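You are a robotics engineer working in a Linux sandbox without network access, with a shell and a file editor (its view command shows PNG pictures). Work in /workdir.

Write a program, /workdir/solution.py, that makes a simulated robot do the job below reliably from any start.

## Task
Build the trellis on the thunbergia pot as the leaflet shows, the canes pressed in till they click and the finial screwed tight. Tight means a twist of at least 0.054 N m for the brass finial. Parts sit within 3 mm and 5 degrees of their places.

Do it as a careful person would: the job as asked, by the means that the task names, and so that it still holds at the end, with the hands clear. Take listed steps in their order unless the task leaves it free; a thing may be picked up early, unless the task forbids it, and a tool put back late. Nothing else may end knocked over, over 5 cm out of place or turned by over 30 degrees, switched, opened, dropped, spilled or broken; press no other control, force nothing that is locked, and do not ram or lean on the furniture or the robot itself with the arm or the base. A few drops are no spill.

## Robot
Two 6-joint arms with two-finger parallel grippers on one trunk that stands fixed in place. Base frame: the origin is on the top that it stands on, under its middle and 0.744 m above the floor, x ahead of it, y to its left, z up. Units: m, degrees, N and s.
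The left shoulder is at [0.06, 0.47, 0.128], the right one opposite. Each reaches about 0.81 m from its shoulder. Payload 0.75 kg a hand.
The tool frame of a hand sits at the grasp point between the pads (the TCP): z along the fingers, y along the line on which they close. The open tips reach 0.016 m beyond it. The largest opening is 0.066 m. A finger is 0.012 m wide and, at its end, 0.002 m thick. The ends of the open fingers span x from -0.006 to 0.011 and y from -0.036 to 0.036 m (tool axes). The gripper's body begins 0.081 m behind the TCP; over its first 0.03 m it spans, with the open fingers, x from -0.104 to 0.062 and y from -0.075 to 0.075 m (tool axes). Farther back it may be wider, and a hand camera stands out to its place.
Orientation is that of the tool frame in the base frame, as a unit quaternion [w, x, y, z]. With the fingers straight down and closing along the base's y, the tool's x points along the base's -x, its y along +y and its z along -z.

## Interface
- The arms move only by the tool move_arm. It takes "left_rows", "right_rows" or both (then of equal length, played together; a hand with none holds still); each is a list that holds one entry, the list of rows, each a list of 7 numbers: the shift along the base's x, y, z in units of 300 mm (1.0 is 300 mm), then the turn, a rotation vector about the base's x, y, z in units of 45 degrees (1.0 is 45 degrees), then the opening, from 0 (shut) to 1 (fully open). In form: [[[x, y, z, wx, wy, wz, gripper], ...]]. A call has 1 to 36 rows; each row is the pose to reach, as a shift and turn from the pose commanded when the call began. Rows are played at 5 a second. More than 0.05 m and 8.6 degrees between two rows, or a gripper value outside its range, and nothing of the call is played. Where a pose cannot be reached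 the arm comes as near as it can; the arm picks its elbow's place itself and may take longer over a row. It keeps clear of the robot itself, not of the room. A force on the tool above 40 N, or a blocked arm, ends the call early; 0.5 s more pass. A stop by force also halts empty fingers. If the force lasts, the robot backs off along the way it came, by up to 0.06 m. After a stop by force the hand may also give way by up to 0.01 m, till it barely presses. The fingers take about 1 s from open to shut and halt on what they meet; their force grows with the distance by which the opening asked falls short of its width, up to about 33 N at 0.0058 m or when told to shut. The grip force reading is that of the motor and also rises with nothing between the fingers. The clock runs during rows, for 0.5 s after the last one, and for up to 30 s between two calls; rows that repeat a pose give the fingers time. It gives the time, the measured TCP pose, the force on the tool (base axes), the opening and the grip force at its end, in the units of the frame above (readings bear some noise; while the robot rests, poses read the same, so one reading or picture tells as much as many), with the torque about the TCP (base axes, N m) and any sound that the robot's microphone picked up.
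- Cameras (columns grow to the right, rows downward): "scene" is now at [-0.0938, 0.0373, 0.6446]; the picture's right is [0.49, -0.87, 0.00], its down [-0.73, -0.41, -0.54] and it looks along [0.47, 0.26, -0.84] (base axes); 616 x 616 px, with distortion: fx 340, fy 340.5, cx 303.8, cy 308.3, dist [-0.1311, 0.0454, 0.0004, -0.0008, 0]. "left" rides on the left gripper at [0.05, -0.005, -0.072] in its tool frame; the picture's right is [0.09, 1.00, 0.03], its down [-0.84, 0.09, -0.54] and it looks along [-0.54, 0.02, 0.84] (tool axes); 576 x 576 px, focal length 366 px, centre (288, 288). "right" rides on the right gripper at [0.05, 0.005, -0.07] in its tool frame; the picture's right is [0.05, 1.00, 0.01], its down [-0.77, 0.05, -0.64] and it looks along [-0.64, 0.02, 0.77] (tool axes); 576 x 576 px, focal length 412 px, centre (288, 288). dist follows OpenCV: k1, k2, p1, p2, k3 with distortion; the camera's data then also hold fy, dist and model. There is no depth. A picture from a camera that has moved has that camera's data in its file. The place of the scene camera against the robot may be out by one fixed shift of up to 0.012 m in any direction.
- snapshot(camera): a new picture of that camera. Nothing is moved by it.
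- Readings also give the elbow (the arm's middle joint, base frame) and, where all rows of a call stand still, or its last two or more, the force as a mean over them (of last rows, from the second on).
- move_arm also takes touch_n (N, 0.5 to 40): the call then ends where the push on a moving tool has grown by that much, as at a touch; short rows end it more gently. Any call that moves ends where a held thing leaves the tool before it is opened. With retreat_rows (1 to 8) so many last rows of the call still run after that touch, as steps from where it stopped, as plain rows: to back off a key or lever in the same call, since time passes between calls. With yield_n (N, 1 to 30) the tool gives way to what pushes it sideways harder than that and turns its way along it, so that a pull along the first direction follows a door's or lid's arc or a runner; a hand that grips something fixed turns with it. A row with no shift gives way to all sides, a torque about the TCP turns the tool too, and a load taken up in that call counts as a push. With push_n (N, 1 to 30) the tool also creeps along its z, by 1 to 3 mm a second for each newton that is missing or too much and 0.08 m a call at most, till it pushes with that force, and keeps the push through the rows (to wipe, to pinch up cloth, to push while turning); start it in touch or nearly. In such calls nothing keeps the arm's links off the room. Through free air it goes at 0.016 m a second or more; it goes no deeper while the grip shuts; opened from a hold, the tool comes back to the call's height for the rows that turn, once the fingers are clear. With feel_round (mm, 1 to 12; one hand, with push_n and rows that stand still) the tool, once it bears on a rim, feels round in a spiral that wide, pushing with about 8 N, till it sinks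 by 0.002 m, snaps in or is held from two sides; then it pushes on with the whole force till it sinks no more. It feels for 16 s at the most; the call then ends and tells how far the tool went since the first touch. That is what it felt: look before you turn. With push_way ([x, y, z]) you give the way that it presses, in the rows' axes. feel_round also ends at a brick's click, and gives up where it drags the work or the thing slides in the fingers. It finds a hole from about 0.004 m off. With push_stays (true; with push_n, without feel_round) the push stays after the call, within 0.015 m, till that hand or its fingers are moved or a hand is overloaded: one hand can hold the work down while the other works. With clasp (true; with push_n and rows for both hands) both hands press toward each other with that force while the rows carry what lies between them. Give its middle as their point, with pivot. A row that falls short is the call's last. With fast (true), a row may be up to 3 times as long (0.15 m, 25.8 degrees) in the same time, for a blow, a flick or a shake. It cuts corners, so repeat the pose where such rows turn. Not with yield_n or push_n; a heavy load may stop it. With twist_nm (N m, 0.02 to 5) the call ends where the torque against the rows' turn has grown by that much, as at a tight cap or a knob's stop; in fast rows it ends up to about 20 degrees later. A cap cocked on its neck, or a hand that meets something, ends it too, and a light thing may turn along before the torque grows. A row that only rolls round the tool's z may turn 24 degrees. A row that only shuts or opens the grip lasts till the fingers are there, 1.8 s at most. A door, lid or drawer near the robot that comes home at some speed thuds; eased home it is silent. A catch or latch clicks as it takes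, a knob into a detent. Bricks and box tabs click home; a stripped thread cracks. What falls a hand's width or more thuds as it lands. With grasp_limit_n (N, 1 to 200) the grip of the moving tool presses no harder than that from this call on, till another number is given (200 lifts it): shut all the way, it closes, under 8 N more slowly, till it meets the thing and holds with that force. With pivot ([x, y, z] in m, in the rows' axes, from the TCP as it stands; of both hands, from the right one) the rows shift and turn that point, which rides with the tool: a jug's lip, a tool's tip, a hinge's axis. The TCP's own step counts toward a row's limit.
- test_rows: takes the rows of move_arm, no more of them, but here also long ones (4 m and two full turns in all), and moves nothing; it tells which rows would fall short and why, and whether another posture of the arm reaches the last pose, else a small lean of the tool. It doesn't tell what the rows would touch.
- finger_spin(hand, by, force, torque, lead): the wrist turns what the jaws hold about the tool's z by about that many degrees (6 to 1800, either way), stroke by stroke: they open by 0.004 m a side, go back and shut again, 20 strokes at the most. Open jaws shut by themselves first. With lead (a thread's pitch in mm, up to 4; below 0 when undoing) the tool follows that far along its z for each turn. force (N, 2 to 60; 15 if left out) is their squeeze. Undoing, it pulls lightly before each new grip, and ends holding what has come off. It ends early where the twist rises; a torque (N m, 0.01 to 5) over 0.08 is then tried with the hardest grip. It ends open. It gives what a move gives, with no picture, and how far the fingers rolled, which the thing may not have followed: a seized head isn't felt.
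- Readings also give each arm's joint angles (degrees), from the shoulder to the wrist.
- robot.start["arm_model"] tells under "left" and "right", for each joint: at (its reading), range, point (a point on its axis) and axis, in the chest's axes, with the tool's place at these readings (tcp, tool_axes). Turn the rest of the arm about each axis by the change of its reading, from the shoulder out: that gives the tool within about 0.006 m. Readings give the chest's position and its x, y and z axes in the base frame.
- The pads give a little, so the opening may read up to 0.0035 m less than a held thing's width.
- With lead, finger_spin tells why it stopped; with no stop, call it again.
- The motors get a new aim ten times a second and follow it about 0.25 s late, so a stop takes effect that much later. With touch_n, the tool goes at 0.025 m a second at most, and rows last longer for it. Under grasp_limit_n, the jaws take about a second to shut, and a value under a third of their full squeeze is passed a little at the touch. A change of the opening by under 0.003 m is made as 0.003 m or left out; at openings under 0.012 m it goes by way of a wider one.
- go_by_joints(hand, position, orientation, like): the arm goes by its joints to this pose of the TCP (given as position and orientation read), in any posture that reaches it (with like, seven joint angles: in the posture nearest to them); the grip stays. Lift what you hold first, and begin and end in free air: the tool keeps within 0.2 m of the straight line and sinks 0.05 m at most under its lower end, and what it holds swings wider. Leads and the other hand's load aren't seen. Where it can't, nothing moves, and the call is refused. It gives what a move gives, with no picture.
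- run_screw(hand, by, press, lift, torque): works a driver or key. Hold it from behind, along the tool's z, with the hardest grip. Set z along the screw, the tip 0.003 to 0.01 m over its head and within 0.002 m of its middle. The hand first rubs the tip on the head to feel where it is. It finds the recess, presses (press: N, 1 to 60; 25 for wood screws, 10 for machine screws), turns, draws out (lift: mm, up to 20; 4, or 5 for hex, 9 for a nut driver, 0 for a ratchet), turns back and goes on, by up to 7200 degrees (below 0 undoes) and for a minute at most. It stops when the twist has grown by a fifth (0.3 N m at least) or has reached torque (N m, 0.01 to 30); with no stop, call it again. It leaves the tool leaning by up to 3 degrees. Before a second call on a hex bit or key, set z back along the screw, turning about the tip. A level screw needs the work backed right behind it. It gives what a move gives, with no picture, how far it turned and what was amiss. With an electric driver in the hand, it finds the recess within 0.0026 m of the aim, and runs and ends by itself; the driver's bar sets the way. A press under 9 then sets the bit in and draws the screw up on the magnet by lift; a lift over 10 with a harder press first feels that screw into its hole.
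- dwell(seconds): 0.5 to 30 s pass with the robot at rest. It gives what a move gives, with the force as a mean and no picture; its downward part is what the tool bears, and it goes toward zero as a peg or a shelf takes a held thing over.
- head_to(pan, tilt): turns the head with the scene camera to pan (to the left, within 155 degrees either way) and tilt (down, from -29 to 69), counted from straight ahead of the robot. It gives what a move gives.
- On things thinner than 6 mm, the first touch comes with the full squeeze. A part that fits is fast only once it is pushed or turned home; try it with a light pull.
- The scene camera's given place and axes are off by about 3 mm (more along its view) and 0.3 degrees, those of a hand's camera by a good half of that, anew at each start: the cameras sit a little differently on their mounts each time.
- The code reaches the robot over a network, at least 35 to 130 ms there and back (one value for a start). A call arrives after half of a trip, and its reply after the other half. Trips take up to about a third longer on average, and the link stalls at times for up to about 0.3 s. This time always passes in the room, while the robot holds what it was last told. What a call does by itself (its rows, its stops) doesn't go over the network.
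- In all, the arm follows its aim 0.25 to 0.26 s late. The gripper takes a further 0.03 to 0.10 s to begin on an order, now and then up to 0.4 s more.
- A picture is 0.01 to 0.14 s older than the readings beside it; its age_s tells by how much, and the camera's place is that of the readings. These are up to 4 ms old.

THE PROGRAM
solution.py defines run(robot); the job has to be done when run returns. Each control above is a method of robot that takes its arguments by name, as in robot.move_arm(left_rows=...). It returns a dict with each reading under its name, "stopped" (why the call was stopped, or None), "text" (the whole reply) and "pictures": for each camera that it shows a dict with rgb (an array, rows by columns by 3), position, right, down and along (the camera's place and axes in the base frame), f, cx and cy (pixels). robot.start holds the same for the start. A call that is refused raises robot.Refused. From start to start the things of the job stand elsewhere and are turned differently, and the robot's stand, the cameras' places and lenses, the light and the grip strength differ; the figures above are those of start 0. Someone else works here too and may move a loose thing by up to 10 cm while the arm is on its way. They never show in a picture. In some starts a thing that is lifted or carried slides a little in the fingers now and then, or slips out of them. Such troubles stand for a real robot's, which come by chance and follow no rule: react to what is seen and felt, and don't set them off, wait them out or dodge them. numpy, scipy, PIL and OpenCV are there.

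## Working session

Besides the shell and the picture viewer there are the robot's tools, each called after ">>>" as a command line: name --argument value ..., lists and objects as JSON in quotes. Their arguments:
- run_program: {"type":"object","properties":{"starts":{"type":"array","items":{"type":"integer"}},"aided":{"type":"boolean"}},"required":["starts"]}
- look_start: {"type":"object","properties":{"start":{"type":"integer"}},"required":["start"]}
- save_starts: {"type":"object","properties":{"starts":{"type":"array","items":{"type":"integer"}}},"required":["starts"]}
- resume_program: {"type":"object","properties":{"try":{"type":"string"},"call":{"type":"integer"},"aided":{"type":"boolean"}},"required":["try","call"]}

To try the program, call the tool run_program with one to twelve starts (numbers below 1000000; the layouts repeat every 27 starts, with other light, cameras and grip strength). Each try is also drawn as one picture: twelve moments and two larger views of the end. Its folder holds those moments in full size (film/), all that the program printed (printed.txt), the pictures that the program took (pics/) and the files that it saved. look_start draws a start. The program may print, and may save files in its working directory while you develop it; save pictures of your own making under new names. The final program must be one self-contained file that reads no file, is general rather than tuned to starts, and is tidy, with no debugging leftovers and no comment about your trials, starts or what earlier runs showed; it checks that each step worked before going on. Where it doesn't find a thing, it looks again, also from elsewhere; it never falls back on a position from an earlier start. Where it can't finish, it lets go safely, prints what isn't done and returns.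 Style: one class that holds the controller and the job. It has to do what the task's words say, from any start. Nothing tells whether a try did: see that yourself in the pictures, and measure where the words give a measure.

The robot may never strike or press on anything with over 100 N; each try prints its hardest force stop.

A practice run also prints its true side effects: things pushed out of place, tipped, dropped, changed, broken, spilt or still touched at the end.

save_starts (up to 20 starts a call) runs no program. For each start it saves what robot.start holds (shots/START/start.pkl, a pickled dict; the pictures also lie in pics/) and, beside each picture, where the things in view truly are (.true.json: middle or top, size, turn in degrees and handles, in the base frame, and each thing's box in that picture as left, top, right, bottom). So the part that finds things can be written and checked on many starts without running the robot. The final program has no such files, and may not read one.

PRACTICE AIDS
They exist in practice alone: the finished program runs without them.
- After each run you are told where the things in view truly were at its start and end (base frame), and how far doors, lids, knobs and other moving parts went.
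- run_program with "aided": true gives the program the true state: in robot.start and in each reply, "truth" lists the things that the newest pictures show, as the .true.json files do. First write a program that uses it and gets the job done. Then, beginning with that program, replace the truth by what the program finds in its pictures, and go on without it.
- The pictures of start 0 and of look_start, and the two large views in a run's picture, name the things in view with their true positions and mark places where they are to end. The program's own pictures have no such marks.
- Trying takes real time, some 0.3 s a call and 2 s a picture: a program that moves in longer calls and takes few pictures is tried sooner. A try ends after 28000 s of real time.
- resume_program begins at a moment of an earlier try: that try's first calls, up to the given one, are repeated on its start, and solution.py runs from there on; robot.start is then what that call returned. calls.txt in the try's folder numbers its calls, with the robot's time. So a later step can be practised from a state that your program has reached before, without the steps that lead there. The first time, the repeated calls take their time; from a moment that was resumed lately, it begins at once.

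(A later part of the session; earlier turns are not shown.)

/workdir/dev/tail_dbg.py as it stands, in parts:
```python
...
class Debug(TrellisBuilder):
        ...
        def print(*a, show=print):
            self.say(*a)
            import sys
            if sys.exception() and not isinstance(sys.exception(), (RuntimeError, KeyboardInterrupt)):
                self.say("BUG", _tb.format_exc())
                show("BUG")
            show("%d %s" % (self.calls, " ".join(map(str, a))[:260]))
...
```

View /tmp/stop27007b.png

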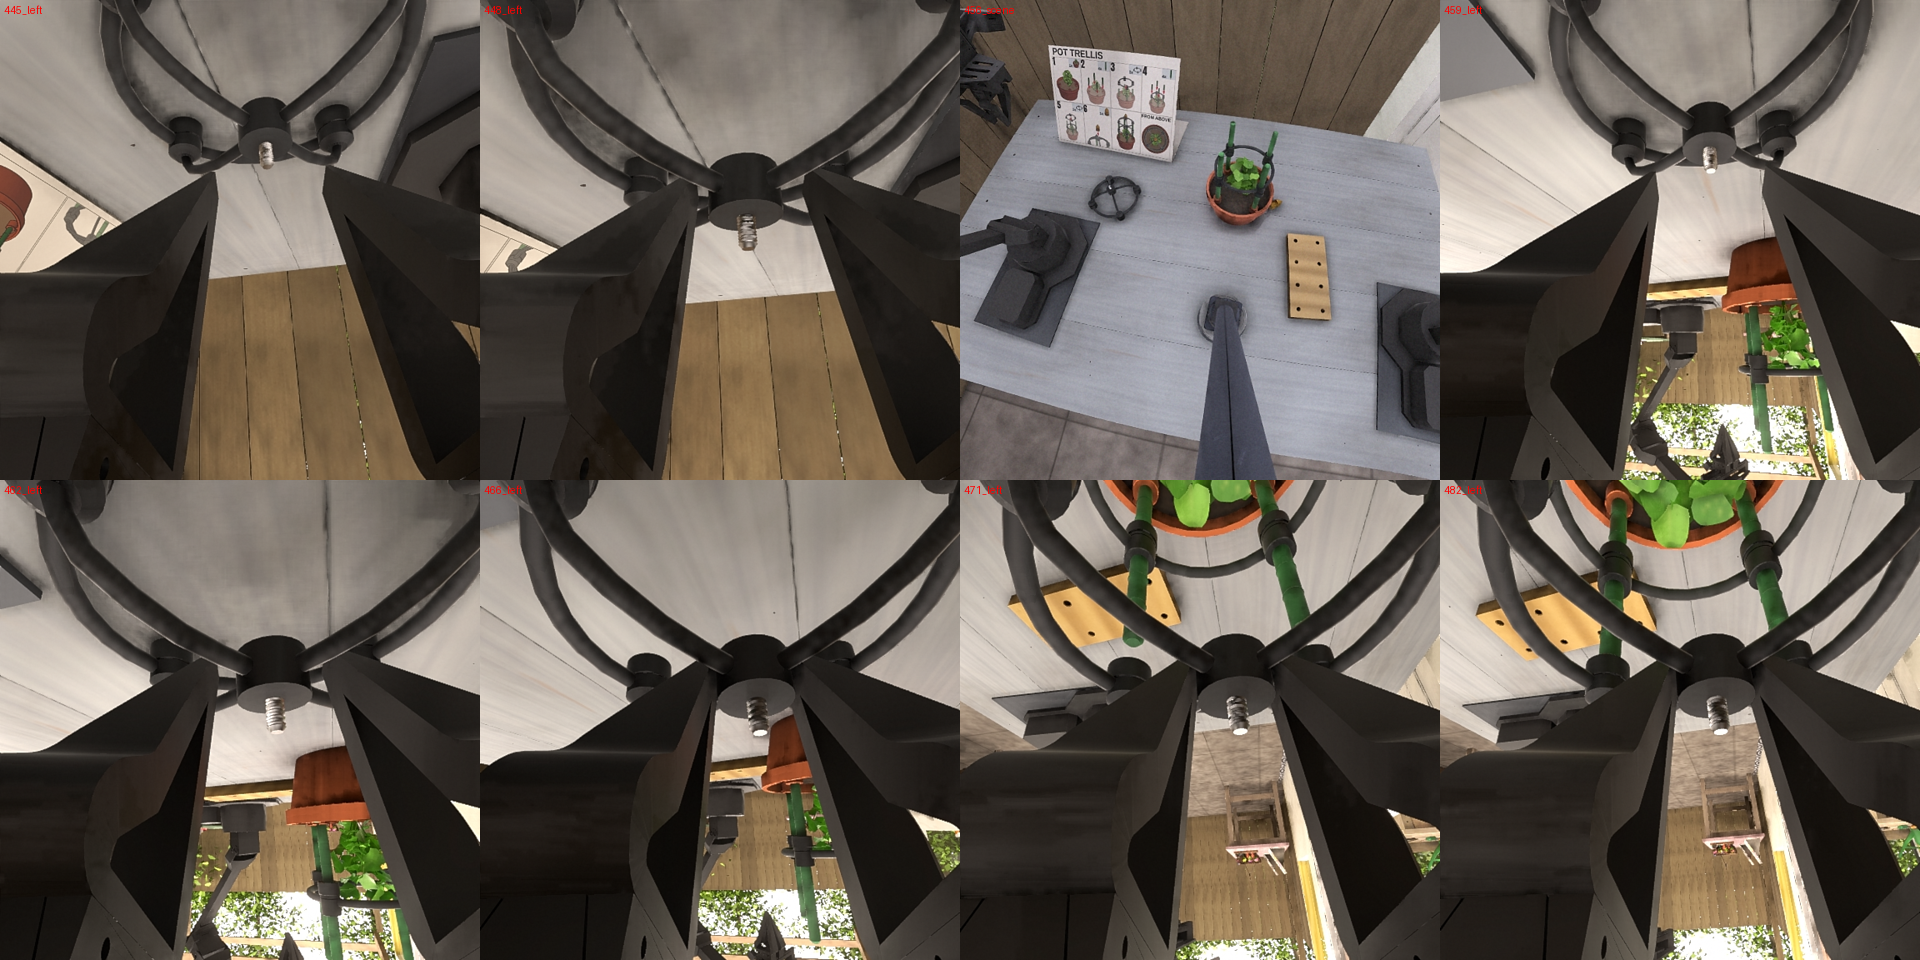

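```bash
cd /workdir && cat runs/045_start27007/pics/445_left.json; echo; cat runs/045_start27007/pics/448_left.json; echo; cat runs/045_start27007/pics/462_left.json; echo; cat runs/045_start27007/pics/000_left.json; echo; grep -n "    def " solution.py | sed -n 1,140p
```

```text
{"position": [0.2392, 0.2469, 0.1259], "right": [-0.9788, 0.202, 0.0355], "down": [0.0998, 0.318, 0.9428], "along": [0.1792, 0.9264, -0.3313], "f": 363.2, "cx": 288.0, "cy": 288.0, "age_s": 0.023}
{"position": [0.2407, 0.2704, 0.0855], "right": [-0.9819, 0.1861, 0.0323], "down": [0.0947, 0.3371, 0.9367], "along": [0.1635, 0.9228, -0.3487], "f": 363.2, "cx": 288.0, "cy": 288.0, "age_s": 0.022}
{"position": [0.2554, 0.4355, 0.0839], "right": [0.9792, -0.2021, 0.0174], "down": [-0.0853, -0.3328, 0.9392], "along": [-0.1839, -0.9211, -0.3432], "f": 363.2, "cx": 288.0, "cy": 288.0, "age_s": 0.027}
{"position": [0.3437, 0.4615, 0.3663], "right": [0.0579, 0.9983, 0.0097], "down": [0.7719, -0.0509, 0.6336], "along": [0.6331, -0.0292, -0.7736], "f": 363.2, "cx": 288.0, "cy": 288.0, "age_s": 0.045}
535:    def pixels_at(points, change):
584:    def sample(point):
625:    def __init__(self, robot):
646:    def renew(self, name, deviations, value=0.0):
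655:    def doubt_arm(self, hand):
660:    def fade(self, name, deviations, kept):
667:    def loosen(self, name, deviations):
670:    def value(self, name):
674:    def scale(self):
678:    def table(self):
681:    def read_tool(self, hand):
686:    def joints(self, hand):
689:    def tools_at(self, hand, joints):
694:    def joints_for(self, hand, tools):
701:    def tool(self, hand):
704:    def tool_in(self, hand, view):
708:    def camera(self, name, view):
714:    def frame(self, support):
719:    def pose(self, name):
726:    def put(self, name, support, pose, deviations):
734:    def lose(self, name):
742:    def base(self, name):
746:    def held(self, hand):
749:    def middle(self, name):
752:    def sized(self, pose):
756:    def seen_from(self, camera, view, name):
762:    def linearised(self, camera, view, name, origin):
770:        def difference(change):
780:    def screens(self, camera, view, *without):
790:    def match(self, camera, view, name, tries=1, part=None):
805:    def measure(self, camera, view, name):
827:    def learn(self, camera, view, name, found):
837:    def look(self, camera):
840:    def observe(self, hand, *names):
850:    def call(self, control, **arguments):
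864:    def play(self, hand, tools, start=None, **options):
874:    def follow(self, hand, waypoints, step=0.03):
897:    def line(self, hand, goal, step=0.015):
906:    def rise(self, hand, height):
909:    def back_off(self, hand):
912:    def settle(self, hand, goal, point=(0, 0, 0), within=0.0006):
925:    def set_opening(self, hand, opening):
929:    def push(self, hand, *forces):
937:    def ease_off(self, hand):
944:    def bearing(self, hand):
949:    def posts(self, without=None):
960:    def room(self, hand, joints, posts, opening, load=()):
974:    def load(self, hand):
981:    def rate(self, hand, tools, posts, opening, behind=0.045, above=0.045):
998:    def best(self, hand, tools, costs):
1003:    def route(self, hand, goal):
1009:        def raised(joints, height):
1016:        def tried(vias):
1039:    def travel(self, hand, goal):
1048:    def park(self, hand):
1056:    def viewpoints(self, hand, point, distance, slant=0):
1066:    def switch_cost(self, hand):
1069:    def holds(self, name, way):
1073:    def width(self, name, way):
1076:    def grip_costs(self, name, poses, grips, spare, askew, above=0.045):
1088:    def taking_costs(self, name, grips):
1094:    def sees_under(self, hand, tool, depth):
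1100:    def seating_costs(self, name, poses):
1106:    def stopovers(self, name):
1125:    def find(self, camera, view, name, guesses):
1146:    def mistaken(self, camera, view, name, found):
1152:    def occupied(self, pose, name):
1157:    def sightings(self, camera, view, part, floor="table"):
1166:    def search(self, camera, view):
1176:    def guesses(self, camera, view, name):
1198:    def rests(self, part, place, angles):
1203:    def face(self, point, distance, slant=0):
1213:    def outlooks(self):
1228:    def lost(self):
1231:    def survey(self):
1251:    def calibrate(self, hand):
1272:    def inspect(self, name):
1287:    def cheapest(self, name, costs):
1293:    def reach_for(self, hand, name, tool, width):
1295:        def goal(behind):
1308:    def shut_on(self, hand, name, width):
1312:    def choose_grip(self, name, seat):
1325:    def take(self, name, seat):
1347:    def carrying_costs(self, hand, poses):
1356:    def fetch(self, name, seat):
1370:    def lay_down(self, hand):
1381:    def holding(self, hand, pose, height):
1385:    def release(self, hand, support, pose, deviations):
1391:    def pose_of(self, seat):
1394:    def offset(self, name, seat):
1399:    def sits(self, name, seat, above, beside=0.003):
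1403:    def place(self, name, seat):
1410:        def goal(height):
1427:    def gone_in(self, hand, seat):
1447:    def press(self, name):
1454:        def over(height):
1474:    def next_seat(self):
1477:    def next_cane(self):
1495:    def set_cane(self, seat):
1506:    def set_ring(self, seat):
1515:    def set_finial(self, seat):
1525:    def examine(self, name, seat):
1532:    def screw(self, seat):
1557:    def stroke(self, hand, arc, most):
1559:        def twist(readings):
1574:    def recover(self):
1594:    def fill(self, seat):
1599:    def build(self):
```

```bash
cd /workdir && sed -n 850,943p solution.py && sed -n 1293,1346p solution.py && cp solution.py dev/solution_final2.py && cat > solution.py <<'E'
def run(robot):
    print(robot.start["text"])
    robot.snapshot(camera="left")
    robot.snapshot(camera="scene")
E
```

```text
    def call(self, control, **arguments):
        before = {hand: self.joints(hand) for hand in HANDS}
        self.read = getattr(self.robot, control)(**arguments)
        self.clicked |= any(sound in self.read["text"] for sound in ("snap", "click"))
        for hand in HANDS:
            gone, held = np.linalg.norm(self.joints(hand) - before[hand]), self.held(hand)
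            self.fade(hand + " wander", WANDER, np.exp(-gone / 0.7))
            if held and self.read[hand + "_opening"] < 0.002:
                self.lose(held)
                raise RuntimeError(f"the {held} slipped out of the {hand} hand")
            if held and gone > 0.001:
                self.loosen(held, spread([0.2, 0.02, 0.3], [0.05, 0.4, 0.05]))
        return self.read

    def play(self, hand, tools, start=None, **options):
        """Plays read poses as rows that count from the present reading."""
        start, tools = self.read_tool(hand) if start is None else start, np.array(tools)
        turns = Rotation.from_matrix(tools[:, :3, :3] @ start[:3, :3].T).as_rotvec(degrees=True)
        rows = np.c_[(tools[:, :3, 3] - start[:3, 3]) / 0.3, turns / 45,
                     np.full(len(tools), self.opening[hand] / FULL_OPENING)]
        reply = self.call("move_arm", **{hand + "_rows": [rows.tolist()]}, **options)
        require(not reply["stopped"], f"the {hand} arm was stopped: {reply['stopped']}")
        require("out of reach" not in reply["text"], f"the {hand} arm fell short of its aim")

    def follow(self, hand, waypoints, step=0.03):
        """Goes through rows of joint angles.

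        The shoulder sags below its command, and friction keeps each joint short of it,
        so one that turns back first takes up that slack.
        """
        first, slack, former = self.joints(hand), self.slack[hand], self.way[hand]
        here, way, path = first, former, [first + slack * former]
        for waypoint in waypoints:
            before, way = way, np.where(abs(waypoint - here) > 0.0005, np.sign(waypoint - here), way)
            for goal in (here, waypoint)[int((way == before).all()):]:
                path += list(between(hand, path[-1], goal + slack * way, 0.03 if goal is here else step))
            here = waypoint
        near = abs(here - first).max() < 0.3
        path = np.array(path + path[-1:] * (2 if near else 4))
        self.way[hand], tools = np.zeros(6), forward(hand, path - joint_errors(path, SAG))[0]
        for start in range(0, len(tools) - 1, 24):
            self.play(hand, tools[start + 1:start + 25], tools[start])
        if near:
            overshoot = (self.joints(hand) - here).clip(-0.01, 0.01) * (way - former)
            self.slack[hand] = (slack - overshoot / 12).clip(SLACK / 3, 3 * SLACK)
        self.way[hand] = way

    def line(self, hand, goal, step=0.015):
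        """Moves the tool straight to a true pose nearby."""
        start = self.tool(hand)
        change = to_vector(inverse(start) @ goal)
        shares = np.linspace(0, 1, 2 + int(np.linalg.norm(change[:3]) / step))[1:]
        joints = self.joints_for(hand, np.array([start @ from_vector(share * change) for share in shares]))
        require(margins(joints[0]) > -4, f"the {hand} arm reaches no farther")
        self.follow(hand, joints[margins(joints) > -4])

    def rise(self, hand, height):
        self.settle(hand, shift(height * UP) @ self.tool(hand), within=0.004)

    def back_off(self, hand):
        self.settle(hand, self.tool(hand) @ shift(0, 0, -0.045), within=0.005)

    def settle(self, hand, goal, point=(0, 0, 0), within=0.0006):
        """Moves on until a point of the tool lies where the goal pose has it, or the tool comes to bear."""
        for move in range(11):
            self.line(hand, goal)
            off = apply(self.tool(hand), point) - apply(goal, point)
            miss = np.linalg.norm(off * [1, 1, 0.4])
            if self.bearing(hand) > TOUCH and off[2] > -0.001:
                self.ease_off(hand)
                break
            if miss < within + 0.0001 * move:
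                break
        require(miss < within + 0.003, f"the {hand} hand doesn't get to its aim")

    def set_opening(self, hand, opening):
        self.opening[hand] = opening
        self.play(hand, [self.read_tool(hand)] * 2)

    def push(self, hand, *forces):
        """Pushes down with one force after the other, till something clicks."""
        for force in forces:
            self.play(hand, [self.read_tool(hand)] * 12, push_n=force, push_way=[0, 0, -1])
            if self.clicked:
                break
        self.ease_off(hand)

    def ease_off(self, hand):
        """Takes the command back till the soft arm hardly bears on anything."""
        self.way[hand] = np.zeros(6)
        for _ in range(8):
            if self.bearing(hand) > TOUCH / 2:
                self.play(hand, [shift(self.bearing(hand) / STIFFNESS * UP) @ self.read_tool(hand)] * 2)

    def reach_for(self, hand, name, tool, width):
        """Puts the open fingers around a thing, at this pose in the thing's frame."""
        def goal(behind):
            return self.pose(name) @ tool @ shift(0, 0, -behind)

        self.calibrate(hand)
        self.opening[hand] = width + TAKE_SPARE
        self.travel(hand, goal(0.05))
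        self.loosen(name, NUDGE)
        self.observe(hand, name)
        self.settle(hand, goal(0.04), within=0.002)
        self.line(hand, goal(0.002))
        self.measure(hand, self.look(hand), name)
        self.settle(hand, goal(0), within=0.001)

    def shut_on(self, hand, name, width):
        self.set_opening(hand, 0.0)
        require(0.8 < self.read[hand + "_opening"] / width < 1.2, f"the fingers missed the {name}")

    def choose_grip(self, name, seat):
        """The hand, grip and spin that best take a thing to its seat or, failing that, to a stopover."""
        grips = self.things[name].part.grips
        costs = self.taking_costs(name, grips) + self.seating_costs(name, [self.pose_of(seat)])
        if np.isinf(costs).all():
            grips = grips + self.things[name].part.rescues
            grips = [grips[index] for index in self.taking_costs(name, grips).min(axis=(0, 2)).argsort()[:8]]
            poses, later = self.stopovers(name)
            onward = self.grip_costs(name, poses, grips, RELEASE_SPARE, 0.1).min(axis=3) + later
            costs = self.taking_costs(name, grips) + onward.min(axis=2, keepdims=True)
        hand, index, spin = self.cheapest(name, costs)
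        return hand, grips[index], spin

    def take(self, name, seat):
        """Picks a thing up; around one that lies, the fingertips go down to what it lies on."""
        if name not in STACK and self.things[name].support == "table":
            self.inspect(name)
        hand, way, spin = self.choose_grip(name, seat)
        tool, width, lies = self.holds(name, way)[spin], self.width(name, way), lean(self.pose(name)) > 30
        self.reach_for(hand, name, tool, width)
        if lies:
            self.line(hand, shift(-0.0045 * UP) @ self.pose(name) @ tool)
            self.ease_off(hand)
        self.shut_on(hand, name, width)
        hold = turn("z", self.things[name].part.spins[spin]) @ shift(self.scale * way.hold)
        held = inverse(self.tool(hand)) @ self.pose(name) @ hold
        # The pads have centred the part and squared its axis to them.
        axis = held[:3, 2] * ([0, 1, 0] if abs(held[1, 2]) > 0.9 else [1, 0, 1])
        held[:3, :3], held[1, 3] = Rotation.align_vectors(axis, held[:3, 2])[0].as_matrix() @ held[:3, :3], 0
        self.put(name, hand, self.tool(hand) @ held @ inverse(hold), spread([1, 0.2, 1], [0.6, 2, 1]))
        if lies:
            self.back_off(hand)
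        else:
            self.rise(hand, 0.045)
```

>>> resume_program --try "045_start27007" --call 405 --aided true

```text
start 27007: the program ran to its end; ended at 741 s after 2 calls; force stops 1, the hardest at 40 N; side effects: tr crown is still touched; picture: runs/046_start27007/film.png
truly, at the start (base frame, m): thunbergia pot middle [0.255, 0.042, 0.084], turned -95.0 degrees; trellis hoop middle [0.022, 0.267, 0.011], turned -9.0 degrees; trellis crown middle [0.247, 0.352, 0.027], turned -10.0 degrees; trellis cane middle [0.057, -0.164, 0.043], turned 138.0 degrees; trellis cane middle [0.113, -0.156, 0.043], turned 19.0 degrees; trellis cane middle [0.169, -0.148, 0.043], turned 169.0 degrees; trellis cane middle [0.224, -0.14, 0.043], turned 44.0 degrees; trellis cane middle [0.065, -0.22, 0.043], turned -71.0 degrees; trellis cane middle [0.121, -0.212, 0.043], turned 91.0 degrees; trellis cane middle [0.177, -0.204, 0.043], turned -96.0 degrees; trellis cane middle [0.233, -0.195, 0.043], turned 133.0 degrees; brass finial middle [0.328, -0.082, 0.008], turned -56.0 degrees; leaflet middle [0.501, 0.423, 0.119], turned -92.0 degrees; cane block middle [0.145, -0.18, 0.007], turned -82.0 degrees
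truly, at the end (base frame, m): thunbergia pot middle [0.306, 0.02, 0.084], turned -94.0 degrees; trellis hoop middle [0.306, 0.02, 0.15], turned -94.0 degrees; trellis crown middle [0.249, 0.35, 0.031], turned -10.0 degrees; trellis cane middle [0.265, 0.069, 0.192], turned -150.0 degrees; trellis cane middle [0.265, 0.069, 0.106], turned 56.0 degrees; trellis cane middle [0.355, 0.062, 0.106], turned 78.0 degrees; trellis cane middle [0.354, 0.062, 0.192], turned 68.0 degrees; trellis cane middle [0.348, -0.028, 0.106], turned -177.0 degrees; trellis cane middle [0.258, -0.021, 0.106], turned -95.0 degrees; trellis cane middle [0.258, -0.021, 0.192], turned -178.0 degrees; trellis cane middle [0.347, -0.028, 0.192], turned 50.0 degrees; brass finial middle [0.328, -0.082, 0.008], turned -56.0 degrees; leaflet middle [0.501, 0.423, 0.119], turned -92.0 degrees; cane block middle [0.145, -0.181, 0.007], turned -82.0 degrees
time: 740.9
left_position: [0.2495, 0.3523, 0.0495]
left_orientation: [0.196, -0.634, 0.731, 0.158]
left_ft_force: [0.8, -1.1, 3.6]
left_mean force: [-0.35, -1.26, 11.08]
left_torque: [-0.18, 0.25, 0.08]
left_opening: 0.0221
left_gripper_force: 32.5
left_joint angles: [51.1, -0.8, 0.0, 133.9, -23.3, 68.7, 145.7]
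left_elbow: [0.0951, 0.4269, 0.429]
right_position: [0.1751, -0.4026, 0.3218]
right_orientation: [0.03, -0.26, 0.965, 0.01]
right_ft_force: [1.2, -0.9, -0.3]
right_mean force: [1.52, 1.3, 2.61]
right_torque: [0.02, -0.02, 0.01]
right_opening: 0.0
right_gripper_force: 26.4
right_joint angles: [30.2, -40.8, 0.0, 105.7, 0.2, 111.5, 0.1]
right_elbow: [-0.0699, -0.546, 0.3941]
left joints allow a turn about the tool's z of: [320.0, -30.0]
chest position: [0.0001, -0.0, 0.128]
chest axes: [[1.0, 0.0, 0.0], [0.0, 1.0, 0.0], [0.0, 0.0, 1.0]]
head pan, tilt: [13.0, 64.2]
stops so far: 1, the hardest at 40 N
stopped in row 2 (left hand): the force on the tool passed its limit at 40 N (the readings are from after the stop); the commanded pose is now the measured one
```

```bash
cd /workdir && cp solution.py dev/probe_reply.py && cp dev/solution_final2.py solution.py && md5sum solution.py
```

```text
88b44401d20a64de102249736f5f2fd4  solution.py
```

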